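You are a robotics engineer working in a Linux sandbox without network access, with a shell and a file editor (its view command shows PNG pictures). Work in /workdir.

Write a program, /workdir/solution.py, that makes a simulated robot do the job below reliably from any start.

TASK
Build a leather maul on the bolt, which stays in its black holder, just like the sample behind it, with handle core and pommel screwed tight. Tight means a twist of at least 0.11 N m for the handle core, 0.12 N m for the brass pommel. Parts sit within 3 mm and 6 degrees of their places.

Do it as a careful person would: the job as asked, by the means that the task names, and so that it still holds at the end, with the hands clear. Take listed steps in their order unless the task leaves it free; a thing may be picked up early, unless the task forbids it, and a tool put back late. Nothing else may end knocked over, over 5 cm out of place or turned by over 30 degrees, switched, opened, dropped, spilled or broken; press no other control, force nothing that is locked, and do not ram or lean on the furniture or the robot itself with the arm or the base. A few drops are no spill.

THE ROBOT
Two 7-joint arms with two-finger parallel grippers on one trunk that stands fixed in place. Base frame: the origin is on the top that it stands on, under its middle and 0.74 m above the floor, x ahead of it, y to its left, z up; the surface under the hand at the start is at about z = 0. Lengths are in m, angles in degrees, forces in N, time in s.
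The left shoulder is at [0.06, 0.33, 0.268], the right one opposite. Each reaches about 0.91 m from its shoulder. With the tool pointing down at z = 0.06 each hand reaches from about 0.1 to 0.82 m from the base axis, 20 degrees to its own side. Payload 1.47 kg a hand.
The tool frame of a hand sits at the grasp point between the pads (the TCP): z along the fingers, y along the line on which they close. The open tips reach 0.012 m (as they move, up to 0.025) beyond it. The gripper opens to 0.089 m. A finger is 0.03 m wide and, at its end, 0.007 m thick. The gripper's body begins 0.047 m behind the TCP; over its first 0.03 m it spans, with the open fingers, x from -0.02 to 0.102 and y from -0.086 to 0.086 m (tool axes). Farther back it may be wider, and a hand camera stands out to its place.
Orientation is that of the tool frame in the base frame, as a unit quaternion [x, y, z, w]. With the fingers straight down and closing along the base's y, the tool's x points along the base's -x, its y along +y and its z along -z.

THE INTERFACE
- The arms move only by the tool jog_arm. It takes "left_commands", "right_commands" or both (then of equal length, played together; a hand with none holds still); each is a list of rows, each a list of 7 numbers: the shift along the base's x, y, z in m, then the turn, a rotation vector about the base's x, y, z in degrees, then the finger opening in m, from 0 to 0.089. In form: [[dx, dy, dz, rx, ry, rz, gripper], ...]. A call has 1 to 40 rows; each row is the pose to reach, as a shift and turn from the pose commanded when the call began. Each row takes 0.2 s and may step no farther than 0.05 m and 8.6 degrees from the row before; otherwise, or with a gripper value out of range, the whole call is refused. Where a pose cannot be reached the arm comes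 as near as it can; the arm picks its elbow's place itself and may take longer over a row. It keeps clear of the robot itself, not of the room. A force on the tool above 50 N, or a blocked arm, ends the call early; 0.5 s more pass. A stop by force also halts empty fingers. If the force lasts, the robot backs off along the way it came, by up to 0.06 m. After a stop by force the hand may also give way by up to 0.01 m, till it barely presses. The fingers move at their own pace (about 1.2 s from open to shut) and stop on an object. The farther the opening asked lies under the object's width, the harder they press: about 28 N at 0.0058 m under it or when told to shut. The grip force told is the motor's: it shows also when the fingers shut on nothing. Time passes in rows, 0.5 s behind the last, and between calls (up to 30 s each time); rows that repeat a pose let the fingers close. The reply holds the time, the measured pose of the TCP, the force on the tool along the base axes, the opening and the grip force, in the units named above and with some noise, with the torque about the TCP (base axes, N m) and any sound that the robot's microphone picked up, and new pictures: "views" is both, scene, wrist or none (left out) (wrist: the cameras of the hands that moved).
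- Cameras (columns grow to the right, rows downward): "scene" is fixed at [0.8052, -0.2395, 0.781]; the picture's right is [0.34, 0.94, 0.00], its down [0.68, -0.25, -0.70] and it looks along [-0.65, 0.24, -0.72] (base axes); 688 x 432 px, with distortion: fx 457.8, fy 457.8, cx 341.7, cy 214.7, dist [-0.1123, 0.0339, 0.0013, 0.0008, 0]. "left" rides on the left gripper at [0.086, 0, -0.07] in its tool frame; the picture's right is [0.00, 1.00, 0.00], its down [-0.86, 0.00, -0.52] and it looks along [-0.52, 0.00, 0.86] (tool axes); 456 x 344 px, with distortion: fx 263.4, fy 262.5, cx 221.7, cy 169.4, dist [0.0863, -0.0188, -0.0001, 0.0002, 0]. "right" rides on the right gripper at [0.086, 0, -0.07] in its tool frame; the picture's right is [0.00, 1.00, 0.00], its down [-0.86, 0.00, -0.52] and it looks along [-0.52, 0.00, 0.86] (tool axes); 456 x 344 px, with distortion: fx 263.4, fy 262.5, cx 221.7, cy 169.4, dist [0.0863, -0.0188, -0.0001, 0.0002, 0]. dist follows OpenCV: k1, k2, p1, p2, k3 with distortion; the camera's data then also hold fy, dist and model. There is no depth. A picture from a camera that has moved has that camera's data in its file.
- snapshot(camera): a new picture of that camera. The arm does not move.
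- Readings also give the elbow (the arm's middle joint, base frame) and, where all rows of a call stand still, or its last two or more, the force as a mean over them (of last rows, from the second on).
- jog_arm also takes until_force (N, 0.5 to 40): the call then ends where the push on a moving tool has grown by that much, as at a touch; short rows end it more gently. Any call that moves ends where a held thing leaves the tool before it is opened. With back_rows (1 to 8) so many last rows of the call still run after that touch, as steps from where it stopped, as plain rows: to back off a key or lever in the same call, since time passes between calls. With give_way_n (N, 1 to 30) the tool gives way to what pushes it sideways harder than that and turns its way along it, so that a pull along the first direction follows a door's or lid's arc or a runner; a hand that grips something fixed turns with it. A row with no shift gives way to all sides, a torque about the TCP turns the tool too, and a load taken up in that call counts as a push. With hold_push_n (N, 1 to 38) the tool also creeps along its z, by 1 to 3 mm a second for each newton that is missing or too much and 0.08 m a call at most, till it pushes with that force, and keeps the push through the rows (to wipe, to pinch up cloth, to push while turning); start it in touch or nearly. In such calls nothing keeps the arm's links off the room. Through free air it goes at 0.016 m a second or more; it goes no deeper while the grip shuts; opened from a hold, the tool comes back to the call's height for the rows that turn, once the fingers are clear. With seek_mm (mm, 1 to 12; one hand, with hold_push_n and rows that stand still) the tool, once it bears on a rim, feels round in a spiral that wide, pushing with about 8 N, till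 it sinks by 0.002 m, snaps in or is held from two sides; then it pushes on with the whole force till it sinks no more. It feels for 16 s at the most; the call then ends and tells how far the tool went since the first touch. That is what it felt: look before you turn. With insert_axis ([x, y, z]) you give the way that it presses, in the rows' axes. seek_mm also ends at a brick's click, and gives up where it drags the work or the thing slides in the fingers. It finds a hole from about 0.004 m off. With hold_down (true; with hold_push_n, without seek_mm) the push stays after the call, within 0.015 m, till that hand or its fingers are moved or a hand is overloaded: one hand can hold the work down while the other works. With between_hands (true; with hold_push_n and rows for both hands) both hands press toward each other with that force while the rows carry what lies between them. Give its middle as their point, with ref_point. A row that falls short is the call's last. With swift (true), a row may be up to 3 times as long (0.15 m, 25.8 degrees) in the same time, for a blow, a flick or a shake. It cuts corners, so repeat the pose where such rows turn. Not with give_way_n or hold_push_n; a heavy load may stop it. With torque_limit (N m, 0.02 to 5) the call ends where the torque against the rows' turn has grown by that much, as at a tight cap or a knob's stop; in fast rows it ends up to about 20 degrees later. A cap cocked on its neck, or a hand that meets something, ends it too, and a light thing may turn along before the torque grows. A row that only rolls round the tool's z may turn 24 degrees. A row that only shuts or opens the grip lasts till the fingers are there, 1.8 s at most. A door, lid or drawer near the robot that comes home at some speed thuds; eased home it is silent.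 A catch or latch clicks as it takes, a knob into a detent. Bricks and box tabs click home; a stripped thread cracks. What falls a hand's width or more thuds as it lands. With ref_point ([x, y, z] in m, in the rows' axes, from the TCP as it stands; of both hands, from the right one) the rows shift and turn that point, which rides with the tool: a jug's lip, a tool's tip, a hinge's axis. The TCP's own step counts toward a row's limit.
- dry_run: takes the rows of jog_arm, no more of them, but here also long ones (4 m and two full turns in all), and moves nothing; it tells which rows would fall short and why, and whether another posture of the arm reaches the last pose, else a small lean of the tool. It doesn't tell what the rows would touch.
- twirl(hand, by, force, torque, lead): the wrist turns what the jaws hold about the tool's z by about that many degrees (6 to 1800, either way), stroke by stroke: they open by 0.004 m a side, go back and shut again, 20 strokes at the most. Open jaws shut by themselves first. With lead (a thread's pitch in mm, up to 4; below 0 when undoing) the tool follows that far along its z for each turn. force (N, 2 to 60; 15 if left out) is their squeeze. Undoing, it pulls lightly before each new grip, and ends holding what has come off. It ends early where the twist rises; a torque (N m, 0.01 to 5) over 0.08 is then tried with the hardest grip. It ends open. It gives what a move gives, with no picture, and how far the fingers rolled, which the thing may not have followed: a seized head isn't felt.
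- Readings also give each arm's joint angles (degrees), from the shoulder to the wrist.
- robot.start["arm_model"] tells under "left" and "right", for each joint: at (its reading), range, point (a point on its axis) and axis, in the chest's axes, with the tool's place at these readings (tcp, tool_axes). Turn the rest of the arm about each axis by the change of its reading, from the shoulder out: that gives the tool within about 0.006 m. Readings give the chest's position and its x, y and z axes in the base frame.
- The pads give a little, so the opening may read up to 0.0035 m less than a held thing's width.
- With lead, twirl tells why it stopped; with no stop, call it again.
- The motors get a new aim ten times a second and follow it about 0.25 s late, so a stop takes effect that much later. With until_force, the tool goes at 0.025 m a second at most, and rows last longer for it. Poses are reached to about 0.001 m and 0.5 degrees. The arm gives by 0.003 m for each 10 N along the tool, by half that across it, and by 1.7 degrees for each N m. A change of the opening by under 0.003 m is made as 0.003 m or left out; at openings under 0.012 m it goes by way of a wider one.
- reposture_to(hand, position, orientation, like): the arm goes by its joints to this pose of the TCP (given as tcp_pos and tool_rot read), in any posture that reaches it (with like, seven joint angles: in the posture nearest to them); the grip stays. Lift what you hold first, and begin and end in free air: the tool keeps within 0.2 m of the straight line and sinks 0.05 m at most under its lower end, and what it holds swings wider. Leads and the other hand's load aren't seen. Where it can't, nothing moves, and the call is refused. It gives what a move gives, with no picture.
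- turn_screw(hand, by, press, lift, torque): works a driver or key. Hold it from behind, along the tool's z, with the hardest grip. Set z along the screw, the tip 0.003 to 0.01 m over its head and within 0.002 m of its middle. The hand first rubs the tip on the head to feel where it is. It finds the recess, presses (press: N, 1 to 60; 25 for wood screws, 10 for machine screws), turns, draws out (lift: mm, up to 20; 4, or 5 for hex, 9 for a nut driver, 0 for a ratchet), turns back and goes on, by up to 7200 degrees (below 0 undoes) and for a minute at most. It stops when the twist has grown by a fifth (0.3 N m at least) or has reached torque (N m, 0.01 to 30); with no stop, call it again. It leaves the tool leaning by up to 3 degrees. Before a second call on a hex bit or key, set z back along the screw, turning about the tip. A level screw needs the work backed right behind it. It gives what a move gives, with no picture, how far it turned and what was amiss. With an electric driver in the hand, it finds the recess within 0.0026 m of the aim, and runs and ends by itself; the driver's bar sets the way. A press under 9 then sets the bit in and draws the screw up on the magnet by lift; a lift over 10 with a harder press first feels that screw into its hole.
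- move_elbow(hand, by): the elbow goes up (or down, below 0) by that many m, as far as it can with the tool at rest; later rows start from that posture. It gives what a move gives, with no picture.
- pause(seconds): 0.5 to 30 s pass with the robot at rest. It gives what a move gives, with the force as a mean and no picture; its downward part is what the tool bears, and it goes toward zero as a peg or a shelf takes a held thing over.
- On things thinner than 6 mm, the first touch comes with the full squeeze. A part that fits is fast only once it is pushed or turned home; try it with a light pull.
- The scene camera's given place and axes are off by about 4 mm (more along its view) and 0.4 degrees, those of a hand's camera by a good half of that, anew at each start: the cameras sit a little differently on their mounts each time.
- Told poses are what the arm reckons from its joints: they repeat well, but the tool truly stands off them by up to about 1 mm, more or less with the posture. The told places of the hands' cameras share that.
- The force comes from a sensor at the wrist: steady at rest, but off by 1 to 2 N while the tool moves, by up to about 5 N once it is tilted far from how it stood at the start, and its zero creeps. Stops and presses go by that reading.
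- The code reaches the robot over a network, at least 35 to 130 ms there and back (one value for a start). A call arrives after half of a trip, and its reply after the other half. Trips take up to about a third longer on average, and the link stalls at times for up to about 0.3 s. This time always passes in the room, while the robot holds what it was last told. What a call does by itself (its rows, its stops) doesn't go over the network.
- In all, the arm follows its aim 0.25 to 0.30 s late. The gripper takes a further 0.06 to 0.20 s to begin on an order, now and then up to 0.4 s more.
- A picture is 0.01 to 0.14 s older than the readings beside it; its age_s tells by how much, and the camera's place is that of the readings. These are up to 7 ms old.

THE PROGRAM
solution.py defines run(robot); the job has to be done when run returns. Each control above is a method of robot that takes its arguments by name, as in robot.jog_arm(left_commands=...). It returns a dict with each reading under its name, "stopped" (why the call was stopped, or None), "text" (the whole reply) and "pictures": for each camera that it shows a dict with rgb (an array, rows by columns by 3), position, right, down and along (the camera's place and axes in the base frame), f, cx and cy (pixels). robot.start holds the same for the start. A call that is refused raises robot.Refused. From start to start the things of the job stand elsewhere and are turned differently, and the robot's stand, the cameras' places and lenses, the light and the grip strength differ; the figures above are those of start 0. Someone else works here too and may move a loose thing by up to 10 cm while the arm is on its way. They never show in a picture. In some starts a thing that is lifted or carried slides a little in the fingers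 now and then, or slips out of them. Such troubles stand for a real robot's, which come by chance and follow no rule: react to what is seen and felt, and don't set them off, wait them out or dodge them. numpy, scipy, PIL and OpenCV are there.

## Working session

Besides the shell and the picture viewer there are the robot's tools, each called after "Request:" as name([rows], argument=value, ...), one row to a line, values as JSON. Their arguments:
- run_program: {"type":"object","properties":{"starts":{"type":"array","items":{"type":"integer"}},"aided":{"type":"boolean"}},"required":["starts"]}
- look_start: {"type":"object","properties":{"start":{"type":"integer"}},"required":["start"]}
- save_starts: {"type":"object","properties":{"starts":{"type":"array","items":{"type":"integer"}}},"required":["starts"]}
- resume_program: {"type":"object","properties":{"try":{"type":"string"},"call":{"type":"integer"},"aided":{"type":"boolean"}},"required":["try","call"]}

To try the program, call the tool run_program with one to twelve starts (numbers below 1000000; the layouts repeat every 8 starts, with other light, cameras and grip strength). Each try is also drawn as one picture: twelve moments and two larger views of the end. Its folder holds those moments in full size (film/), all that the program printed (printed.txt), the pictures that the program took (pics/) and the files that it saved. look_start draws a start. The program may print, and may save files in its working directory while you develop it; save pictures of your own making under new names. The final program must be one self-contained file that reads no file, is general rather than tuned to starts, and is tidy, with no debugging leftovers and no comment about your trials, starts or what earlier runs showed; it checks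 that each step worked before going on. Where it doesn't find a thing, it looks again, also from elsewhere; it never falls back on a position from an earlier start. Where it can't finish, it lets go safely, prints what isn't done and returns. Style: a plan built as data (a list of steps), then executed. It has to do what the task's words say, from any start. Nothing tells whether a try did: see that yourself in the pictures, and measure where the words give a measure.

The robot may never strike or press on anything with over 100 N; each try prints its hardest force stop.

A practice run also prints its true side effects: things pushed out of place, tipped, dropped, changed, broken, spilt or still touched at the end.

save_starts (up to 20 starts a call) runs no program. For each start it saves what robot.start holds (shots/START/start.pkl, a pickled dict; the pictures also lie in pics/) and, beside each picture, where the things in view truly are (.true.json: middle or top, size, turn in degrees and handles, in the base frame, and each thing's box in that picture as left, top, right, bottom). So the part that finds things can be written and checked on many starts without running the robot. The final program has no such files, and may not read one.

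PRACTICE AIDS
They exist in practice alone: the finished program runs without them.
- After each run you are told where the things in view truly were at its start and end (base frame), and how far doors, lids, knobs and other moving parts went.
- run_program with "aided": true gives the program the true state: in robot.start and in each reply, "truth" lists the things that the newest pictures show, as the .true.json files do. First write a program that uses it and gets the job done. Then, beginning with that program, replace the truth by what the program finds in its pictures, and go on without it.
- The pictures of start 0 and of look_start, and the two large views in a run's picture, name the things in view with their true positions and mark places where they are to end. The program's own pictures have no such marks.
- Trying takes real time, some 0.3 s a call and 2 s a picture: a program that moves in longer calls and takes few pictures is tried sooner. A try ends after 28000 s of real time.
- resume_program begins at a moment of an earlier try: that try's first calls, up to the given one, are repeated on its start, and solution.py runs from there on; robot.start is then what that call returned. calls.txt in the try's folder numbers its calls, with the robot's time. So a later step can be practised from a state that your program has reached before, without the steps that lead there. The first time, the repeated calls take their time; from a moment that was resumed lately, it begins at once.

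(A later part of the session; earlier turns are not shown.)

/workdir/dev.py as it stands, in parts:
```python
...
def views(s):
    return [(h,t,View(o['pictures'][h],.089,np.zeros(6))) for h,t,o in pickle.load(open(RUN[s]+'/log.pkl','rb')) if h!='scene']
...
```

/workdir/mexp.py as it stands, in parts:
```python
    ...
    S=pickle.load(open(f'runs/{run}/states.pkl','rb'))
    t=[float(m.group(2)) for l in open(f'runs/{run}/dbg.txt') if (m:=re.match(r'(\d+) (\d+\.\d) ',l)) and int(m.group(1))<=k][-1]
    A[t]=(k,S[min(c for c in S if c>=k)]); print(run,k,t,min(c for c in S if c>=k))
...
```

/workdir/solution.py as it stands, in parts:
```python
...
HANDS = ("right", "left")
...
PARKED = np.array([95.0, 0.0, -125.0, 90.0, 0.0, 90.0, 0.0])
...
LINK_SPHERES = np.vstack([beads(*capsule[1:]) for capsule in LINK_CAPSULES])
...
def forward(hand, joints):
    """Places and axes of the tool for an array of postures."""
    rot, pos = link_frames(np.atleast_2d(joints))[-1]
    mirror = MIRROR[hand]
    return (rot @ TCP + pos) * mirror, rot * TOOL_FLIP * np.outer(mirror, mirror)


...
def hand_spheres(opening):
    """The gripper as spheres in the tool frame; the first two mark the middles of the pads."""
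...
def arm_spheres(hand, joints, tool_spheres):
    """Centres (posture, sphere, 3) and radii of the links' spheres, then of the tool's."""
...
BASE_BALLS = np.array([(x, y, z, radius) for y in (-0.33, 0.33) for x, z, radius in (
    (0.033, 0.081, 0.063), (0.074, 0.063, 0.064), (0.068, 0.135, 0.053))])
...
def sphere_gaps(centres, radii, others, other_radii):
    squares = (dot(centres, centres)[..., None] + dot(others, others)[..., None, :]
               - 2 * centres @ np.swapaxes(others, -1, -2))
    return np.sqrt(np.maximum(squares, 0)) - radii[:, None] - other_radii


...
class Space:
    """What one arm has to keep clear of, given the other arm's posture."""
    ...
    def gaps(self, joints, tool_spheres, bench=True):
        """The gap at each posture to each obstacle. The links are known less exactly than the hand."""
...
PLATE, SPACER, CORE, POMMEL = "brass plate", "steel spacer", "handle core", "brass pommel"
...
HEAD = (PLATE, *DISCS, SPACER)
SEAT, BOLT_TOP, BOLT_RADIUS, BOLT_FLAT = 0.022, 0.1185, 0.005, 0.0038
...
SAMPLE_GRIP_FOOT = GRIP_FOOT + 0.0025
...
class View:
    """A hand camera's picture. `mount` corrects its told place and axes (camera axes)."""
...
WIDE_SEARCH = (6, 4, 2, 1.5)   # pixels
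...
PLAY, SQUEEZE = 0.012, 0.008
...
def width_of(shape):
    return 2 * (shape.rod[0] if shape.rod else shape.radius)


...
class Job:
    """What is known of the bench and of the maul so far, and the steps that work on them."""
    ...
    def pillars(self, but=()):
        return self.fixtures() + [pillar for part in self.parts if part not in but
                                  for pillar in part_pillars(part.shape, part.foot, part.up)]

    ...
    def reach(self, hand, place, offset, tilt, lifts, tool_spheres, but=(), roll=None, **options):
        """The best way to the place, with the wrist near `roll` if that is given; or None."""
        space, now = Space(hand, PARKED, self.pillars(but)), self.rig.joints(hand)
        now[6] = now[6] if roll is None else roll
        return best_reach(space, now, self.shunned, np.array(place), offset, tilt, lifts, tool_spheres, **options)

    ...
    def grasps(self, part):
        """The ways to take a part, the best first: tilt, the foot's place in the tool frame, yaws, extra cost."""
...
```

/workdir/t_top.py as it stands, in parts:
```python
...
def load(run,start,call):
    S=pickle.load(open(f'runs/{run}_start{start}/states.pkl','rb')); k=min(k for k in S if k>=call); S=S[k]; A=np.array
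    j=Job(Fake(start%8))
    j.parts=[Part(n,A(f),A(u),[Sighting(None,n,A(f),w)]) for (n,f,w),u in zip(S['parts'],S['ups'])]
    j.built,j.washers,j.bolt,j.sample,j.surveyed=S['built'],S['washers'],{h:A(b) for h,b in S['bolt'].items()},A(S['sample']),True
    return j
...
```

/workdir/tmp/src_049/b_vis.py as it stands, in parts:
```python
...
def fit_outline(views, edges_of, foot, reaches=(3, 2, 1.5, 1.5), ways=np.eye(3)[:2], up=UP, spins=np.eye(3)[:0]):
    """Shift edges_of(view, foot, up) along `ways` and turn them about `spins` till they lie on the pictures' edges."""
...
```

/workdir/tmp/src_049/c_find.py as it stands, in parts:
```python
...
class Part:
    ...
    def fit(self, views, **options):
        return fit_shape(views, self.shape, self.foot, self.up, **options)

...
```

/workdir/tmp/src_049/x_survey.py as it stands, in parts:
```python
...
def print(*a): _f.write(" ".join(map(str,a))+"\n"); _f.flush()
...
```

```bash
cd /workdir && grep -h "grasp brass pommel" runs/*/dbg.txt -H | sed 's/runs\///; s/\/dbg.txt://' | tail -70 | cut -c1-150; echo; grep -B1 -H "robot's body" runs/*/dbg.txt | sed 's/runs\///; s/\/dbg.txt//' | cut -c1-230 | tail -50
```

```text
029_start2  grasp brass pommel [ 37.8 225.4] right tilt -10 clear 5 [ 60  33  31 117 -21  28 159]
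029_start2  grasp brass pommel [360. -20.] right tilt 0 clear 20 [ 10  18  35 136 -21  30 126]
029_start2  grasp brass pommel [360. -20.] right tilt -20 clear 20 [-18  21  55 147   0  10 119]
029_start4  grasp brass pommel [154.3 321.3] left tilt -40 clear 7 [  6  -7  -1 168   0  60   0]
029_start4  grasp brass pommel [390.  70.] left tilt 0 clear 20 [ 38  13   0 139   0  27   3]
029_start4  grasp brass pommel [400.  70.] left tilt -40 clear 8 [35 42  2 92  0 86  2]
030_start2  grasp brass pommel [ 37.8 226.2] right tilt -10 clear 11 [  29   65   73  112  -76   57 -155]
030_start2  grasp brass pommel [360. -20.] right tilt 0 clear 20 [ 10  18  35 136 -21  30  41]
030_start2  grasp brass pommel [360. -20.] right tilt -30 clear 20 [-16  35  52 126   0  45  63]
030_start2  grasp brass pommel [ 378.9 -209.8] right tilt -30 clear 20 [-32  24  42 131   0  57  33]
030_start2  grasp brass pommel [ 400. -220.] left tilt 0 clear 20 [58 48  0 80  0 52 -2]
030_start4  grasp brass pommel [154.6 321.2] left tilt -40 clear 7 [  6  -7  -1 167   0  60   0]
030_start4  grasp brass pommel [154.1 320.9] right tilt -20 clear 8 [60 56 24 71  0 59 79]
030_start4  grasp brass pommel [390.  70.] right tilt 0 clear 20 [ 50  27   0 117   0  36  20]
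030_start4  grasp brass pommel [390.  70.] left tilt -40 clear 8 [ 151  -43 -126  122    0   53   58]
030_start4  grasp brass pommel [ 416.7 -191.7] right tilt -30 clear 20 [106  32 -67 144   0  31 -75]
030_start4  grasp brass pommel [ 399.4 -159.1] right tilt -30 clear 20 [ 114  -32 -108  151    0   21   85]
030_start4  grasp brass pommel [ 400. -200.] left tilt 0 clear 20 [57 45  0 86  0 49  2]
030_start5  grasp brass pommel [168.2 339.4] right tilt -20 clear 11 [61 60 23 65  0 60 84]
030_start5  grasp brass pommel [380. -90.] right tilt 0 clear 20 [ 37  10   0 144   0  26  22]
030_start5  grasp brass pommel [380. -90.] right tilt -40 clear 8 [  3  38  28 106   0  76  27]
030_start5  grasp brass pommel [413.2 -96.1] right tilt 0 clear 20 [ 34  14   0 139   0  28  44]
030_start5  grasp brass pommel [413.  -96.3] left tilt 0 clear 20 [ 50  32   0 108   0  39   0]
030_start5  grasp brass pommel [410.5 -92. ] left tilt 0 clear 19 [ 50  31   0 110   0  39   0]
030_start5  grasp brass pommel [413.2 -94.9] left tilt 0 clear 20 [ 75  35 -26 108  23  42  55]
030_start5  grasp brass pommel [409.5 -96.9] left tilt 0 clear 20 [ 75  35 -26 108  23  42  56]
030_start5  grasp brass pommel [412.7 -94.9] left tilt -30 clear 19 [26 53 24 76  0 78 40]
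030_start5  grasp brass pommel [382.4 -96.2] right tilt -30 clear 20 [ 60  30 -20 112   0  67 -20]
030_start5  grasp brass pommel [ 390. -100.] left tilt 0 clear 20 [ 52  30   0 111   0  38  -3]
036_start40  grasp brass pommel [ 42.5 223.8] right tilt -10 clear 7 [ 59  33  31 117 -21  28 159]
036_start40  grasp brass pommel [160. 180.] right tilt 0 clear 20 [ 79  27   0 117   0  36 104]
036_start41  grasp brass pommel [ 99.7 206.1] right tilt 0 clear 16 [ 86  30   0 113   0  38 116]
036_start42  grasp brass pommel [ 38.5 226.3] right tilt -10 clear 3 [ 60  33  31 116 -21  28 159]
036_start42  grasp brass pommel [160. 180.] right tilt 0 clear 20 [ 79  27   0 117   0  36 104]
036_start43  grasp brass pommel [ 77.6 251.4] left tilt -40 clear 5 [ 73 -10  10 170   0  59  -3]
036_start43  grasp brass pommel [160. 180.] right tilt 0 clear 20 [ 79  27   0 117   0  36  -1]
036_start44  grasp brass pommel [153.8 320.1] right tilt -20 clear 8 [60 56 24 71  0 59 79]
036_start44  grasp brass pommel [200. 220.] right tilt 0 clear 20 [ 76  34   0 105   0  41  41]
036_start45  grasp brass pommel [168.8 337.7] right tilt -20 clear 11 [61 59 23 65  0 60 84]
036_start45  grasp brass pommel [200. 220.] right tilt 0 clear 20 [ 76  34   0 105   0  41  36]
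036_start46  grasp brass pommel [214.  370.4] right tilt 0 clear 11 [ 78  70   0  41   0  70 143]
036_start47  grasp brass pommel [ 94.  228.2] right tilt -10 clear 6 [ 51  36  35 114 -22  32 142]
036_start47  grasp brass pommel [200. 220.] right tilt 0 clear 20 [ 76  34   0 105   0  41 126]
036_start48  grasp brass pommel [ 42.9 223.7] right tilt -10 clear 6 [ 59  33  31 117 -21  28 159]
036_start48  grasp brass pommel [160. 180.] right tilt 0 clear 20 [ 79  27   0 117   0  36 104]
036_start49  grasp brass pommel [ 99.7 207.3] right tilt 0 clear 15 [ 86  30   0 112   0  38 116]
036_start50  grasp brass pommel [ 38.7 227.4] right tilt -10 clear 8 [  29   66   73  112  -77   57 -155]
036_start50  grasp brass pommel [ 38.7 226.1] right tilt -10 clear 4 [ 60  33  31 117 -21  28 159]
036_start50  grasp brass pommel [160. 180.] right tilt 0 clear 20 [ 79  27   0 117   0  36 104]
036_start51  grasp brass pommel [ 76.6 251.5] left tilt -40 clear 4 [ 74 -10   9 170   0  59  -3]
036_start51  grasp brass pommel [160. 180.] right tilt 0 clear 20 [ 79  27   0 117   0  36  -1]
039_start7  grasp brass pommel [ 91.5 228.2] right tilt -10 clear 6 [ 35  47  53 112 -45  40 158]
039_start7  grasp brass pommel [170. -80.] right tilt 0 clear 20 [ 66 -10   0 169   0  21 -29]
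039_start7  grasp brass pommel [ 337.3 -131.9] left tilt 0 clear 20 [  59   29    0  112    0   38 -106]
039_start7  grasp brass pommel [ 360. -120.] left tilt 0 clear 20 [ 56  30   0 112   0  38   6]
039_start7  grasp brass pommel [ 377.7 -125.6] left tilt 0 clear 20 [ 55  32   0 108   0  40  45]
039_start7  grasp brass pommel [267.7 238.1] right tilt 0 clear 20 [ 70  40   0  94   0  46 -70]
039_start7  grasp brass pommel [280. 220.] right tilt 0 clear 20 [ 68  38   0  98   0  44 -47]
042_start3  grasp brass pommel [ 76.7 251.4] right tilt -20 clear 2 [ 73  30  14 122   0  11 159]
042_start3  grasp brass pommel [ 76.7 251.4] right tilt -20 clear 2 [ 73  30  14 122   0  11 159]
042_start3  grasp brass pommel [ 76.7 251.4] right tilt -20 clear 2 [ 73  30  14 122   0  11 159]
042_start3  grasp brass pommel [ 76.7 251.4] right tilt -20 clear 2 [ 73  30  14 122   0  11 159]
042_start3  grasp brass pommel [ 76.7 251.4] right tilt -20 clear 2 [ 73  30  14 122   0  11 159]
042_start3  grasp brass pommel [ 76.7 251.4] right tilt -20 clear 2 [ 73  30  14 122   0  11 159]
042_start3  grasp brass pommel [ 76.7 251.4] right tilt -20 clear 2 [ 73  30  14 122   0  11 159]
042_start3  grasp brass pommel [ 76.7 251.4] right tilt -20 clear 2 [ 73  30  14 122   0  11 159]
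042_start3  grasp brass pommel [ 76.7 251.4] right tilt -20 clear 2 [ 73  30  14 122   0  11 159]
042_start3  grasp brass pommel [ 76.7 251.4] right tilt -20 clear 2 [ 73  30  14 122   0  11 159]
047_start3  grasp brass pommel [ 76.8 251.1] right tilt -20 clear 2 [ 73  30  14 122   0  10 159]
047_start3  grasp brass pommel [260. 190.] right tilt 0 clear 20 [ 69  33   0 108   0  40 159]

015_start3:P -72 122 65 0.014 0.046 d0 105 d 73 32 the arm would meet the robot's body 0.003
015_start3:P -60 130 59 0.025 0.046 d0 113 d 90 23 the arm would meet the robot's body 0.004
015_start3:P -43 131 46 0.037 0.046 d0 111 d 99 12 the arm would meet the robot's body 0.003
015_start3:P -52 144 57 0.016 0.046 d0 109 d 84 25 the arm would meet the robot's body 0.003
015_start3:P -54 119 58 0.014 0.046 d0 94 d 94 0 the arm would meet the robot's body 0.036
015_start3:P -50 144 42 0.013 0.046 d0 118 d 93 25 the arm would meet the robot's body 0.003
015_start3:P -39 160 46 0.056 0.046 d0 130 d 113 17 the arm would meet the robot's body 0.003
015_start3-P -61 119 53 0.028 0.046 d0 108 d 89 19 joint 1, 2 at its end (1 is at the shoulder) 0.003
015_start3:P -40 145 64 0.042 0.046 d0 122 d 106 16 the arm would meet the robot's body 0.004
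015_start3:P -38 142 53 0.039 0.046 d0 117 d 104 13 the arm would meet the robot's body 0.004
015_start3:P -79 114 45 0.057 0.046 d0 120 d 101 19 the arm would meet the robot's body 0.004
015_start3:P -78 112 60 0.038 0.046 d0 116 d 100 16 the arm would meet the robot's body 0.003
015_start3:P -75 120 49 0.026 0.046 d0 109 d 91 18 the arm would meet the robot's body 0.004
015_start3:P -48 155 44 0.033 0.046 d0 121 d 106 15 the arm would meet the robot's body 0.004
015_start3:P -49 120 64 0.041 0.046 d0 116 d 99 17 the arm would meet the robot's body 0.004
015_start3:P -76 87 45 0.034 0.046 d0 110 d 90 20 the arm would meet the robot's body 0.004
015_start3:P -39 122 45 0.022 0.046 d0 115 d 89 26 the arm would meet the robot's body 0.003
015_start3:P -54 123 52 0.019 0.046 d0 100 d 80 20 the arm would meet the robot's body 0.003
015_start3:P -42 137 62 0.013 0.046 d0 100 d 100 0 the arm would meet the robot's body 0.032
015_start3:P -59 115 62 0.045 0.046 d0 114 d 96 18 the arm would meet the robot's body 0.003
015_start3:P -56 108 58 0.055 0.046 d0 120 d 100 20 the arm would meet the robot's body 0.004
015_start3:P -45 158 56 0.027 0.046 d0 121 d 105 16 the arm would meet the robot's body 0.003
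015_start3:P -70 124 61 0.042 0.046 d0 121 d 103 18 the arm would meet the robot's body 0.004
--
015_start3-P -69 115 57 0.022 0.046 d0 105 d 83 22 joint 1, 2 at its end (1 is at the shoulder) 0.004
015_start3:P -37 158 45 0.023 0.046 d0 115 d 95 20 the arm would meet the robot's body 0.003
015_start3-P -79 122 46 0.052 0.046 d0 122 d 104 18 joint 1, 2 at its end (1 is at the shoulder) 0.004
015_start3:P -56 102 47 0.024 0.046 d0 109 d 86 23 the arm would meet the robot's body 0.004
015_start3:P -45 129 45 0.057 0.046 d0 117 d 99 18 the arm would meet the robot's body 0.004
015_start3:P -56 103 65 0.044 0.046 d0 121 d 103 18 the arm would meet the robot's body 0.003
015_start3:P -60 103 58 0.017 0.046 d0 99 d 74 25 the arm would meet the robot's body 0.003
015_start3:P -37 155 59 0.049 0.046 d0 127 d 110 17 the arm would meet the robot's body 0.004
015_start3:P -41 138 61 0.017 0.046 d0 104 d 79 25 the arm would meet the robot's body 0.004
015_start3:P -48 144 47 0.017 0.046 d0 110 d 85 25 the arm would meet the robot's body 0.004
015_start3:P -38 161 44 0.04 0.046 d0 124 d 112 12 the arm would meet the robot's body 0.004
015_start3:P -71 95 64 0.044 0.046 d0 113 d 94 19 the arm would meet the robot's body 0.004
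015_start3:P -45 125 60 0.044 0.046 d0 117 d 100 17 the arm would meet the robot's body 0.003
015_start3-P -64 116 47 0.041 0.046 d0 112 d 98 14 joint 1, 2 at its end (1 is at the shoulder) 0.003
015_start3:P -71 107 62 0.044 0.046 d0 114 d 95 19 the arm would meet the robot's body 0.004
015_start3:P -52 109 61 0.042 0.046 d0 120 d 103 17 the arm would meet the robot's body 0.003
015_start3:P -37 164 64 0.038 0.046 d0 128 d 114 14 the arm would meet the robot's body 0.003
015_start3:P -45 116 43 0.05 0.046 d0 121 d 105 16 the arm would meet the robot's body 0.004
015_start3:P -49 153 49 0.036 0.046 d0 123 d 111 12 the arm would meet the robot's body 0.004
015_start3:P -44 141 62 0.031 0.046 d0 117 d 106 11 the arm would meet the robot's body 0.003
015_start3:P -41 157 63 0.031 0.046 d0 124 d 112 12 the arm would meet the robot's body 0.004
015_start3:P -39 132 56 0.059 0.046 d0 121 d 102 19 the arm would meet the robot's body 0.003
015_start3:P -50 134 50 0.037 0.046 d0 116 d 104 12 the arm would meet the robot's body 0.004
--
036_start50-554 1035.9 jog_a r [ 40.6 222.   34.9] [  27   68   76  112  -79   61 -155] F [ 0.1 -0.1 -0.4] T [40 10 20] g 43.5/0 {until_force: 6, n: 9, d: [-1.4, 4.0, -24.0, 0.0, 0.0, -0.0, 45.4]} 
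036_start50:     > right hand out of reach, approached as far as the arm can: row 8 (row 8: the arm would meet the robot's body; short by 0.003 m and 0.0 degrees) | right joints allow a turn about the tool's z of: [0.0, -20.0]
```

```bash
cd /workdir && cat > tmp/t80.py <<'EOF'
import sys,json,cv2,time; sys.path.insert(0,'/workdir')
from solution import *
np.set_printoptions(precision=1,suppress=True,linewidth=200)
q=np.array([58.5, 33.6, 32.8, 115.9, -23.3, 28.8, 160.4])
print(forward('right',q)[0]*1000)
sp=Space('right',PARKED,[(0.02,0.133,0.018,0.25)])
print('gaps',sp.gaps(q,hand_spheres(0.0454),bench=False)*1000)
def view(n):
    d=json.load(open(f'runs/049_start80/pics/{n:03d}_right.json')); d['rgb']=cv2.imread(f'runs/049_start80/pics/{n:03d}_right.png')[...,::-1]
    return View(d,0.044,np.zeros(6))
for n in (566,568,580,582):
    v=view(n); p=Part(POMMEL,np.array([0.041,0.225,0.]))
    f=p.fit([v],reaches=WIDE_SEARCH); print(n,f.foot*1000,round(f.score,2),'tcp',v.tcp*1000)
EOF
python3 tmp/t80.py; grep -A14 "grasp brass pommel \[ 42" runs/036_start40/dbg.txt runs/036_start48/dbg.txt | cut -d- -f2- | cut -c1-190 | grep -v repos;  cat src/c_find.py | sed -n 1,140p
```

```text
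[[ 39.1 225.8  31.6]]
gaps [[  6.2 226.1  10.8 106.5 142.  179.7  38.9 108.2 109.9 397.3 316.8   9.8  20.1  -6.4]]
566 [ 43.2 225.1   0. ] 0.61 tcp [ 60.7 211.  163.5]
568 [ 42.5 225.3   0. ] 0.76 tcp [ 44.3 220.5  68.4]
580 [ 41.9 227.5   0. ] 0.3 tcp [ 59.6 210.2 164. ]
582 [ 43.4 224.5   0. ] 0.61 tcp [ 43.4 219.7  68. ]
10 clear 7 [ 59  33  31 117 -21  28 159]
484 893.7 jog_a r [226.4   1.5 302.3] [ 60 -21   3 126   1  75  57] F [ 0.3  0.7 -0.7] T [-90  50   0] g 43.9/0 {n: 2, d: [0.0, 0.0, 0.0, 0.0, 0.0, 0.0, 45.4]} 
488 snap right
490 snap right
491 902.8 jog_a r [ 47.2 217.1  52.5] [ 55  30  36 118 -22  31 159] F [ 0.5  0.7 -0.6] T [-100   80   30] g 43.9/0 {until_force: 6, n: 1, d: [-1.2, 2.2, -16.0, 0.0, -0.0, 0.0, 45.4]} 
492 905.2 jog_a r [ 45.  220.6  28.2] [ 58  33  33 117 -24  28 160] F [ 0.6  0.7 -0.4] T [-100   90   30] g 43.9/0 {until_force: 6, n: 9, d: [-2.4, 3.5, -24.0, -0.0, -0.0, -0.0, 45.4]} 
493 907.3 jog_a r [ 45.  220.6  28.4] [ 58  33  33 117 -24  28 160] F [ 0.2  0.7 -0.3] T [-120   80   20] g 33.6/27 {n: 2, d: [0.0, 0.0, 0.0, 0.0, 0.0, 0.0, 25.4]} 
494 snap right
495 908.8 jog_a r [ 49.  214.6  68.1] [ 54  28  37 118 -19  32 157] F [ 0.6  0.7 -1.8] T [-90  80  20] g 33.6/28 {n: 4, d: [3.6, -5.6, 40.0, -0.0, -0.0, -0.0, 25.4]} 
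  spot [160. 180.   0.] tilt -10.0 standing -10 clear 20
-
10 clear 6 [ 59  33  31 117 -21  28 159]
489 939.1 jog_a r [224.9   1.2 302.6] [ 19 -27  36 125  16  78  44] F [ 0.4 -0.5 -0.2] T [90 60  0] g 44.4/0 {n: 2, d: [0.0, 0.0, 0.0, 0.0, 0.0, 0.0, 45.4]} 
493 snap right
495 snap right
496 948.2 jog_a r [ 46.  217.6  52. ] [ 55  30  36 118 -21  31 159] F [ 0.3 -0.1  0. ] T [30 40 10] g 44.4/0 {until_force: 6, n: 1, d: [-2.6, 2.6, -16.0, 0.0, 0.0, 0.0, 45.4]} 
497 950.7 jog_a r [ 44.2 220.7  28.7] [ 58  34  33 117 -24  28 160] F [0.3 0.1 0. ] T [10 40 10] g 44.4/0 {until_force: 6, n: 9, d: [-2.4, 3.5, -24.0, 0.0, 0.0, -0.0, 45.4]} 
498 952.9 jog_a r [ 44.2 220.6  28.7] [ 58  34  33 117 -24  28 160] F [ 0.3 -0.1  0.2] T [10 40 20] g 33.6/26 {n: 2, d: [0.0, 0.0, 0.0, 0.0, 0.0, 0.0, 25.4]} 
499 snap right
500 954.5 jog_a r [ 49.3 214.4  68.1] [ 54  28  37 118 -19  33 157] F [ 0.5  0.4 -1. ] T [-40  60  20] g 33.6/26 {n: 4, d: [5.0, -6.1, 40.0, -0.0, 0.0, -0.0, 25.4]} 
  spot [160. 180.   0.] tilt -10.0 standing -10 clear 20

def brass_things(view, area=BENCH):
    """Places (x, y) on the bench where the picture shows a patch of brass."""
    grid = bench_grid(0.008, 0.002, area)
    near = np.linalg.norm(grid - view.pos, axis=2) < 2.4 * view.pos[2]
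    share = cv2.GaussianBlur((view.brass(grid) * near).astype(np.float32), None, 5.0)
    return grid[(share == maximum_filter(share, 21)) & (share > 0.35)][:, :2]


def tint_misfit(tint, material):
    usual, spread = TINTS[material]
    return np.linalg.norm((tint - usual) / spread)


def tint_on_bench(view, foot):
    """The tint of what lies at `foot`; None where the bench doesn't show round it."""
    top = view.colour(circles(foot, [0.0095, 0.0115, 0.0135], 0.010))
    colours, seen = view.sample(circles(foot, [0.036, 0.044, 0.052], 0.0))
    bench = view.tint(colours[seen])
    bench = bench[np.hypot(bench[:, 0], bench[:, 2]) < 0.1]
    if top is None or len(bench) < max(0.35 * seen.sum(), 12):
        return None
    return view.tint(top) - [0, np.median(bench[:, 1]), 0]


@dataclass(eq=False)
class Sighting:
    view: View
    name: str
    foot: np.ndarray
    score: float


def bare(view, foot):
    """Whether the picture shows nothing but bench at the place, from steeply enough to look into a bore."""
    colours, seen = view.sample(circles(foot, [0.002, 0.006, 0.011], 0.010))
    tint, steep = view.tint(colours.mean(axis=1)), np.linalg.norm(foot - view.pos) < 1.5 * view.pos[2]
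    return steep and seen.all() and np.abs(tint[:, ::2]).max() < 0.035 and np.ptp(tint[:, 1]) < 0.2


def domed(view, foot):
    """Whether brass shows in the middle, as on the pommel, and not the core's steel rod."""
    return view.brass(circles(foot, [0.002, 0.004], 0.016)).mean() > 0.35


def identify(view, place, names, reaches=(3, 2, 1.5, 1.5)):
    """Which of the named parts lies at the place, if any."""
    tint = tint_on_bench(view, np.append(place, 0.0))
    best, fits = None, {}
    for name in names if tint is not None else ():
        shape = SHAPES[name]
        misfit = tint_misfit(tint, shape.material)
        if misfit > 4.5:
            continue
        if shape.profile not in fits:
            fits[shape.profile] = fit_shape([view], shape, [*place, 0.0], reaches=reaches)
        fit = fits[shape.profile]
        if not shape.bore and domed(view, fit.foot) != (name == POMMEL):
            continue
        score = fit.score - 0.03 * misfit
        if fit.seen > 0.6 and fit.score > 0.45 and (best is None or score > best.score):
            best = Sighting(view, name, fit.foot, score)
    return best


def fallen_poses(shape):
    """The ways that a part may lie, other than upright on the bench: the height of its foot, and its axis."""
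    poses = [(0.0, way * np.cos(shape.slope) - UP * np.sin(shape.slope)) for way in round_about(48)]
    if not shape.rod:
        propped = [(0.009, UP), (0.014, UP)] + [(0.0, way * np.sin(lean) + UP * np.cos(lean))
                                                for lean in np.radians([15, 30]) for way in round_about(10)]
        poses += propped + [(height, -up) for height, up in [(0.0, UP), *propped] if shape.flips]
    return [(height + shape.rest_height(up[2]), up) for height, up in poses]


def clear_of(pillars, places):
    """Which of the places are outside the pillars, leaving out those so low that a part may lie on them."""
    return pillar_gaps(places * [1, 1, 0] + 0.010 * UP, np.zeros(len(places)), pillars).min(axis=1) > 0


def fallen_guesses(view, shape, pillars, area):
    """The feet and axes at which a fallen part's edges would best run along the picture's."""
    grain, places = view.grain(), bench_grid(0.0, 0.003, area)
    places = places[view.sample(places + 0.015 * UP)[1] & (np.linalg.norm(places - view.pos, axis=2) < 0.55)]
    places = places[clear_of(pillars, places)]
    tiles = (places // 0.08) @ [100, 1, 0]
    guesses = []
    for tile in np.unique(tiles):
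        middle = places[tiles == tile].mean(axis=0)
        shifts = places[tiles == tile] - middle
        for height, up in fallen_poses(shape):
            points, _, along = outline(view, shape, middle + height * UP, up)[:, ::3]
            along = unit(view.project(points + 1e-4 * along) - view.project(points)) @ [1, 1j]
            pixels = np.round(view.project(points + shifts[:, None])).astype(int)
            column, row = np.clip(pixels, 0, np.array(grain.shape[::-1]) - 1).T
            scores = -np.real(np.conj(along ** 2) @ grain[row, column]) / len(points)
            guesses.append((scores.max(), middle + shifts[np.argmax(scores)] + height * UP, up))
    return [guess[1:] for guess in sorted(guesses, key=lambda guess: -guess[0])[:60]]


def sight_fallen(view, name, pillars, area):
    """Where, clear of the pillars, the picture may show the named part on its side, upside down or propped up."""
    fits = [fit_shape([view], SHAPES[name], foot, up, reaches=(4, 3, 2, 1.5))
            for foot, up in fallen_guesses(view, SHAPES[name], pillars, area)]
    fits = sorted((fit for fit in fits if fit.seen > 0.7 and fit.score > 0.45), key=lambda fit: -fit.score)
    return [Part(name, fit.foot, fit.up) for fit in fits[:12]]


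def sight_parts(view, area=BENCH):
    """All parts that the picture shows within the area."""
    found = []
    for place in brass_things(view, area):
        behind_rod = place + 0.007 * unit(place - view.pos[:2])
        found += [identify(view, place, (CORE, POMMEL, PLATE), (6, 4, 3, 2, 1.5)),
                  identify(view, behind_rod, (CORE,), (6, 4, 3, 2, 1.5))]
    for place, radius in round_things(view, area):
        names = [name for name, shape in SHAPES.items()
                 if shape.bore and abs(shape.profile[-1][0] - radius) < 0.0035]
        found.append(identify(view, place, names))
    kept = []
    for sighting in sorted(filter(None, found), key=lambda s: -s.score):
        if all(np.linalg.norm(sighting.foot - other.foot) > 0.025 for other in kept):
            kept.append(sighting)
    return kept


@dataclass(eq=False)
class Part:
    name: str
    foot: np.ndarray
    up: np.ndarray = field(default_factory=UP.copy)
    sightings: list = field(default_factory=list)
    moved: bool = False

    @property
    def shape(self):
        return SHAPES[self.name]

    @property
    def fallen(self):
```

```bash
cd /workdir && grep -H "  bolt {" runs/036_start4[0238]/dbg.txt runs/036_start5[01]/dbg.txt | cut -c1-200; cat > tmp/t80b.py <<'EOF'
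import sys,json,cv2,time,pickle; sys.path.insert(0,'/workdir')
from solution import *
import solution as S
np.set_printoptions(precision=1,suppress=True,linewidth=200)
class R:
    class Refused(Exception): pass
    start=pickle.load(open('shots/0/start.pkl','rb'))
def job(sample,bolt=(0.225,0.0)):
    j=Job(R()); j.surveyed=True; j.sample=np.array([*sample,SAMPLE_GRIP_FOOT]); j.bolt={h:np.array([*bolt,BOLT_TOP]) for h in HANDS}
    j.washers=[c+' washer' for c in 'black tan brown brown red tan red brown brown tan black'.split()]
    j.built=[*HEAD,CORE,*j.washers]
    return j
if __name__=='__main__':
  for sample,pom in (((0.030,0.133),(0.0425,0.2245)),((0.030,0.135),(0.0425,0.2235))):
    j=job(sample); p=Part(POMMEL,np.array([*pom,0.])); j.parts=[p]
    print(sample,pom)
    for tilt,offset,yaws,extra in j.grasps(p):
        for hand in HANDS:
            sp=hand_spheres(width_of(p.shape)+PLAY)
            r=j.reach(hand,p.foot,offset,tilt,(0.04,0.135),sp,(p,),yaws=yaws)
            if r:
                g=Space(hand,PARKED,j.pillars([p])).gaps(r.postures[0],sp,bench=False)[0]
                print(hand,tilt,'off',np.array(offset)*1e3,'yaw',r.yaw,'clear %.1f cost %.0f+%.0f'%(r.clearance*1e3,r.cost,extra),r.postures[0].round(),'self %.1f pad %.1f pil %.1f'%(g[0]*1e3,g[2]*1e3,g[7:].min()*1e3))
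EOF
time python3 tmp/t80b.py
```

```text
runs/036_start40/dbg.txt:  bolt {'right': array([225.6,   0.9, 118.3]), 'left': array([224.9,   0.2, 118.8])} sample [  7.4 130.3 122.5] ['bla', 'tan', 'bro', 'bro', 'red', 'tan', 'red', 'bro', 'bro',
runs/036_start42/dbg.txt:  bolt {'right': array([224.8,  -0. , 118.3]), 'left': array([224.7,   0.1, 118.7])} sample [  9.2 134.5 122.5] ['bla', 'tan', 'bro', 'bro', 'red', 'tan', 'red', 'bro', 'bro',
runs/036_start43/dbg.txt:  bolt {'right': array([224.9,   0. , 118.6]), 'left': array([224.8,   0.1, 118.5])} sample [  2.9 130.3 122.5] ['bla', 'tan', 'bro', 'bro', 'red', 'tan', 'red', 'bro', 'bro',
runs/036_start48/dbg.txt:  bolt {'right': array([225.6,   1.2, 118.3]), 'left': array([225.2,  -0.1, 118.3])} sample [  7.5 130.8 122.5] ['bla', 'tan', 'bro', 'bro', 'red', 'tan', 'red', 'bro', 'bro',
runs/036_start50/dbg.txt:  bolt {'right': array([225.4,   0.4, 118.4]), 'left': array([225.6,   1. , 118.4])} sample [  8.3 132.9 122.5] ['bla', 'tan', 'bro', 'bro', 'red', 'tan', 'red', 'bro', 'bro',
runs/036_start51/dbg.txt:  bolt {'right': array([224.5,   0.1, 117.9]), 'left': array([224.6,   0.3, 118.3])} sample [  4.4 128.9 122.5] ['bla', 'tan', 'bro', 'bro', 'red', 'tan', 'red', 'bro', 'bro',
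(0.03, 0.133) (0.0425, 0.2245)
(0.03, 0.135) (0.0425, 0.2235)
real	0m32.268s
user	0m25.504s
sys	0m6.905s
```

```bash
cd /workdir && sed -i 's/for sample,pom in .*/for sample,pom in (((0.0075,0.1305),(0.0425,0.2237)),((0.010,0.134),(0.0425,0.2245)),((0.011,0.137),(0.0425,0.2245))):/' tmp/t80b.py && time python3 tmp/t80b.py; grep -H "  bolt {" runs/0[34]*/dbg.txt | sed 's/dbg.txt.*sample//' | cut -c1-50 | awk '{n=$1; sub(/.*start/,"",n); sub(/\//,"",n); print n%8, $0}' | sort -n | head -70
```

```text
(0.0075, 0.1305) (0.0425, 0.2237)
right -10 off [ 1.3  0.  28.9] yaw -55.0 clear 6.7 cost 221+35 [ 59.  33.  31. 117. -21.  28. 159.] self 11.6 pad 15.9 pil 6.7
right -10 off [-6.2  0.  30.2] yaw -75.0 clear 3.2 cost 332+45 [-152.  -60. -110.  115.  -73.   52. -150.] self 19.2 pad 29.8 pil 4.2
right -10 off [ 8.9  0.  27.6] yaw -70.0 clear 5.9 cost 269+45 [-151.  -67. -106.  111.  -78.   59. -155.] self 7.4 pad 14.8 pil 11.9
right -20 off [13.4  0.  27.2] yaw -55.0 clear 2.4 cost 302+50 [ 63.  30.  26. 124.  -0.  13. 140.] self 11.0 pad 9.5 pil 5.2
(0.01, 0.134) (0.0425, 0.2245)
right -10 off [ 1.3  0.  28.9] yaw -55.0 clear 3.9 cost 282+35 [ 59.  33.  31. 117. -21.  28. 159.] self 10.9 pad 15.2 pil 3.9
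right -10 off [ 8.9  0.  27.6] yaw -70.0 clear 5.2 cost 286+45 [-151.  -68. -106.  111.  -78.   59. -155.] self 6.6 pad 14.1 pil 11.0
(0.011, 0.137) (0.0425, 0.2245)
right -10 off [ 1.3  0.  28.9] yaw -70.0 clear 2.1 cost 360+35 [-152.  -64. -108.  113.  -76.   56. -155.] self 12.6 pad 20.4 pil 4.8
right -10 off [ 8.9  0.  27.6] yaw -70.0 clear 5.2 cost 286+45 [-151.  -68. -106.  111.  -78.   59. -155.] self 6.6 pad 14.1 pil 8.2
0 runs/036_start40/ [  7.4 130.3 122.5] ['bla', 'tan
0 runs/036_start48/ [  7.5 130.8 122.5] ['bla', 'tan
0 runs/039_start0/ [  7.9 127.7 122.5] ['bla', 'tan'
0 runs/042_start8/ [  6.  127.3 122.5] ['bla', 'tan'
1 runs/030_start1/ [  1.3 128.9 122.5] ['bla', 'tan'
1 runs/036_start41/ [  4.9 132.2 122.5] ['bla', 'tan
1 runs/036_start49/ [  4.9 130.4 122.5] ['bla', 'tan
1 runs/039_start1/ [  2.  129.2 122.5] ['bla', 'tan'
2 runs/030_start2/ [  5.2 130.2 122.5] ['bla', 'tan'
2 runs/036_start42/ [  9.2 134.5 122.5] ['bla', 'tan
2 runs/036_start50/ [  8.3 132.9 122.5] ['bla', 'tan
2 runs/042_start2/ [  4.4 130.4 122.5] ['bla', 'tan'
3 runs/030_start3/ [ 10.4 130.9 122.5] ['bla', 'tan'
3 runs/036_start43/ [  2.9 130.3 122.5] ['bla', 'tan
3 runs/036_start51/ [  4.4 128.9 122.5] ['bla', 'tan
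3 runs/042_start3/ [ 10.2 131.  122.5] ['bla', 'tan'
3 runs/047_start3/ [  9.9 131.1 122.5] ['bla', 'tan'
4 runs/030_start4/ [  3.7 131.  122.5] ['bla', 'tan'
4 runs/036_start44/ [  4.8 132.2 122.5] ['bla', 'tan
4 runs/039_start4/ [  4.  131.4 122.5] ['bla', 'tan'
5 runs/030_start5/ [ 53.7 130.1 122.5] ['bla', 'tan'
5 runs/036_start45/ [ 53.3 129.3 122.5] ['bla', 'tan
5 runs/037_start45/ [ 54.1 129.  122.5] ['bla', 'tan
5 runs/042_start5/ [ 52.3 129.8 122.5] ['bla', 'tan'
6 runs/030_start6/ [  5.5 129.3 122.5] ['bla', 'tan'
6 runs/036_start46/ [  6.8 131.1 122.5] ['bla', 'tan
6 runs/042_start6/ [  6.1 129.5 122.5] ['bla', 'tan'
7 runs/030_start7/ [ 57.9 130.2 122.5] ['bla', 'tan'
7 runs/036_start47/ [ 55.5 130.8 122.5] ['bla', 'tan
7 runs/039_start7/ [ 57.4 130.3 122.5] ['bla', 'tan'
7 runs/042_start7/ [ 57.9 130.3 122.5] ['bla', 'tan'
real	0m38.513s
user	0m30.278s
sys	0m8.433s
```

```bash
cd /workdir && cat > tmp/t80c.py <<'EOF'
import sys,glob,pickle; sys.path.insert(0,'/workdir')
from solution import *
np.set_printoptions(precision=1,suppress=True,linewidth=200)
for d in sorted(glob.glob('runs/036_start*')+glob.glob('runs/042_start*')+glob.glob('runs/039_start*'),key=lambda d:(int(d.split('start')[1])%8,d)):
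    try: V=pickle.load(open(d+'/views.pkl','rb')); S=pickle.load(open(d+'/states.pkl','rb'))
    except Exception as e: continue
    if not V or V[0]['n']>40: continue
    st=S[min(S)]
    if st['sample'] is None: continue
    hand=V[0]['hand']; mount=np.array(st['mount'][hand])
    first=[v for v in V if v['hand']==hand and not np.any(v['mount'])]
    vs=[View(v['pic'],v['gap'],mount,v['wood']) for v in first]
    k=[i for i,v in enumerate(first) if abs(v['axes'][2,2])<0.95]
    s0=np.array(st['sample'])
    a=fit_outline([vs[k[-1]],*vs[:k[0]]],grip_outline,s0,(5,3,2,1.5))
    b=fit_outline(vs,grip_outline,s0,(5,3,2,1.5))
    print(int(d.split('start')[1])%8,d[5:],s0[:2]*1e3,'->',a.foot[:2]*1e3,'%.2f'%a.score,'all',b.foot[:2]*1e3,'%.2f'%b.score,len(vs))
print()
for name,q in (('80 stop',[58.5,33.6,32.8,115.9,-23.3,28.8,160.4]),('50 stop',[27,68,76,112,-79,61,-155]),('40 ok',[58,33,33,117,-24,28,160])):
    c,r=arm_spheres('right',np.array([q],float),hand_spheres(0.0454)); n=len(LINK_SPHERES)
    g=sphere_gaps(c[0,n:],r[n:],BASE_BALLS[3:,:3],BASE_BALLS[3:,3])
    o=np.dstack(np.unravel_index(np.argsort(g.ravel()),g.shape))[0][:4]
    print(name,[(hand_spheres(0.0454)[i]*1e3).round().tolist()+[int(k),round(g[i,k]*1e3,1)] for i,k in o])
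EOF
time python3 tmp/t80c.py; grep -n "def fit_outline" -A42 src/b_vis.py; grep -n "def grip_outline" -A14 src/*.py
```

```text
0 036_start40 [  7.4 130.3] -> [  6.6 130.6] 0.76 all [  6.6 130.6] 0.76 7
0 036_start48 [  7.5 130.8] -> [  6.7 130.8] 0.89 all [  6.7 130.8] 0.89 7
0 039_start0 [  7.9 127.7] -> [  5. 130.] 0.88 all [  5. 130.] 0.88 7
0 042_start8 [  6.  127.3] -> [  7.7 130.1] 0.80 all [  7.7 130.1] 0.80 7
1 036_start41 [  4.9 132.2] -> [  5.1 129.7] 0.85 all [  5.1 129.7] 0.85 7
1 036_start49 [  4.9 130.4] -> [  5.5 129.9] 0.72 all [  5.5 129.9] 0.72 7
1 039_start1 [  2.  129.2] -> [  3.9 129.4] 0.82 all [  3.9 129.4] 0.82 7
2 036_start42 [  9.2 134.5] -> [  5.1 130.3] 0.77 all [  5.1 130.3] 0.77 7
2 036_start50 [  8.3 132.9] -> [  6.7 130.7] 0.64 all [  6.7 130.7] 0.64 7
2 042_start2 [  4.4 130.4] -> [  6.2 129.9] 0.67 all [  6.2 129.9] 0.67 7
3 036_start43 [  2.9 130.3] -> [  4.3 129.9] 0.78 all [  4.3 129.9] 0.78 7
3 036_start51 [  4.4 128.9] -> [  6.6 130.2] 0.64 all [  6.6 130.2] 0.64 7
3 042_start3 [ 10.2 131. ] -> [  6.1 129.9] 0.86 all [  6.1 129.9] 0.86 7
4 036_start44 [  4.8 132.2] -> [  8.  129.8] 0.57 all [  8.  129.8] 0.57 7
4 039_start4 [  4.  131.4] -> [  5.4 130.1] 0.85 all [  5.4 130.1] 0.85 7
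5 036_start45 [ 53.3 129.3] -> [ 54.9 129.9] 0.75 all [ 54.9 129.9] 0.75 7
5 042_start5 [ 52.3 129.8] -> [ 54.2 129.8] 0.86 all [ 54.2 129.8] 0.86 7
6 036_start46 [  6.8 131.1] -> [  7.7 130.1] 0.73 all [  7.7 130.1] 0.73 7
6 042_start6 [  6.1 129.5] -> [  4.  129.7] 0.86 all [  4.  129.7] 0.86 7
7 036_start47 [ 55.5 130.8] -> [ 55.6 130.4] 0.80 all [ 55.6 130.4] 0.80 7
7 039_start7 [ 57.4 130.3] -> [ 55.7 129.9] 0.72 all [ 55.7 129.9] 0.72 7
7 042_start7 [ 57.9 130.3] -> [ 55.8 129.8] 0.73 all [ 55.8 129.8] 0.73 7

80 stop [[0.0, -47.0, -37.0, 13.0, 1, np.float64(6.2)], [0.0, -61.0, -55.0, 13.0, 1, np.float64(6.2)], [0.0, -36.0, -23.0, 15.0, 1, np.float64(8.6)], [-8.0, -30.0, -9.0, 9.0, 1, np.float64(12.9)]]
50 stop [[-41.0, 0.0, -100.0, 25.0, 2, np.float64(12.2)], [-41.0, 0.0, -100.0, 25.0, 0, np.float64(15.5)], [-8.0, -30.0, -9.0, 9.0, 1, np.float64(18.2)], [0.0, -36.0, -23.0, 15.0, 1, np.float64(18.5)]]
40 ok [[0.0, -47.0, -37.0, 13.0, 1, np.float64(9.1)], [0.0, -61.0, -55.0, 13.0, 1, np.float64(9.2)], [0.0, -36.0, -23.0, 15.0, 1, np.float64(11.3)], [-8.0, -30.0, -9.0, 9.0, 1, np.float64(15.4)]]
267:def fit_outline(views, edges_of, foot, reaches=(3, 2, 1.5, 1.5), ways=np.eye(3)[:2], up=UP, spins=np.eye(3)[:0]):
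268-    """Shift edges_of(view, foot, up) along `ways` and turn them about `spins` till they lie on the pictures' edges."""
269-    foot, lever = np.array(foot, float), 0.02
270-    for reach in reaches:
271-        rows, offsets, weights, in_sight = [], [], [], []
272-        for view in views:
273-            points, outward, _ = edges = edges_of(view, foot, up)
274-            offset, normals, clear, seen = edge_offsets(view, edges, reach)
275-            pixels = view.project(points)
276-            motions = (*ways, *(np.cross(spin, points - foot) / lever for spin in spins), outward)
277-            rows.append(np.column_stack([dot(view.project(points + 1e-4 * motion) - pixels, normals) * 10
278-                                         for motion in motions]))
279-            offsets.append(offset)
280-            weights.append(clear * seen)
281-            in_sight.append(seen)
282-        rows, offsets, weights, in_sight = map(np.concatenate, (rows, offsets, weights, in_sight))
283-        damping = np.diag([0.02] * (len(motions) - 1) + [0.5])
284-        step = np.zeros(len(motions))
285-        for spread in (reach, reach / 2, 0.5, 0.4):
286-            weighted = rows.T * (weights / (1 + ((offsets - rows @ step) / spread) ** 2))
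287-            step = np.linalg.solve(weighted @ rows + damping, weighted @ offsets)
288-        foot = foot + step[:len(ways)] @ ways / 1000
289-        up = Rotation.from_rotvec(step[len(ways):-1] @ spins / 1000 / lever).apply(up)
290-    misfit = offsets - rows[:, :-1] @ step[:-1]
291-    score = np.sum(weights * np.exp(-0.5 * (misfit / 0.7) ** 2)) / max(in_sight.sum(), 1)
292-    return Fit(foot, up, score, in_sight.mean())
293-
294-
295-def fit_shape(views, shape, foot, up=UP, **options):
296-    """The place of a part, and where it points if it leans or lies on its side."""
297-    if abs(up[2]) < LEVEL:
298-        options.setdefault("spins", np.eye(3) if abs(up[2]) > ASLANT else np.eye(3)[2:])
299-    return fit_outline(views, lambda view, *pose: outline(view, shape, *pose), foot, up=up, **options)
300-
301-
302-def round_things(view, area=BENCH):
303-    """Places (x, y) on the bench where the picture shows something round, and its radius."""
304-    grid = bench_grid(0.010, area=area)
305-    top_view, seen = view.sample(grid)
306-    seen &= np.linalg.norm(grid - view.pos, axis=2) < 2.4 * view.pos[2]
307-    top_view = cv2.GaussianBlur(np.sqrt(np.maximum(top_view, 0) + 10), None, 1.0)
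308-    dx, dy = np.gradient(top_view, axis=(0, 1))
309-    power = np.sum(dx * dx + dy * dy, axis=2) + 0.15 ** 2
src/c_find.py:278:def grip_outline(view, foot, up):
src/c_find.py-279-    return side_edges(view, foot, up, 0.016, np.linspace(0.005, BANDS * BAND - 0.005, 16))
src/c_find.py-280-
src/c_find.py-281-
src/c_find.py-282-def read_grip(view, foot):
src/c_find.py-283-    """The washers of a grip, from its foot up, read where each band shows the most even colour."""
src/c_find.py-284-    heights = (np.arange(BANDS)[:, None] + np.linspace(0.1, 0.9, 7)) * BAND
src/c_find.py-285-    toward = unit((view.pos - foot) * [1, 1, 0])
src/c_find.py-286-    feet = foot + np.array([nearer * toward + higher * UP for nearer in np.linspace(-0.008, 0.008, 9)
src/c_find.py-287-                            for higher in np.linspace(-0.003, 0.003, 7)])
src/c_find.py-288-    tints = view.tint(view.sample(front_of(view, feet, 0.016, heights.ravel()))[0])
src/c_find.py-289-    tints = tints.reshape(len(feet), *heights.shape, -1, 3)
src/c_find.py-290-    tints = np.median(tints[np.argmin(tints.var(axis=2).sum(axis=(1, 2, 3))), :, 2:-2], axis=(1, 2))
src/c_find.py-291-    return [min(WASHERS, key=lambda name: np.linalg.norm((tint - EDGE_TINTS[WASHERS[name].material])
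src/c_find.py-292-                                                         * [1, 0.3, 0.3])) for tint in tints]
real	0m6.456s
user	0m3.998s
sys	0m1.209s
```

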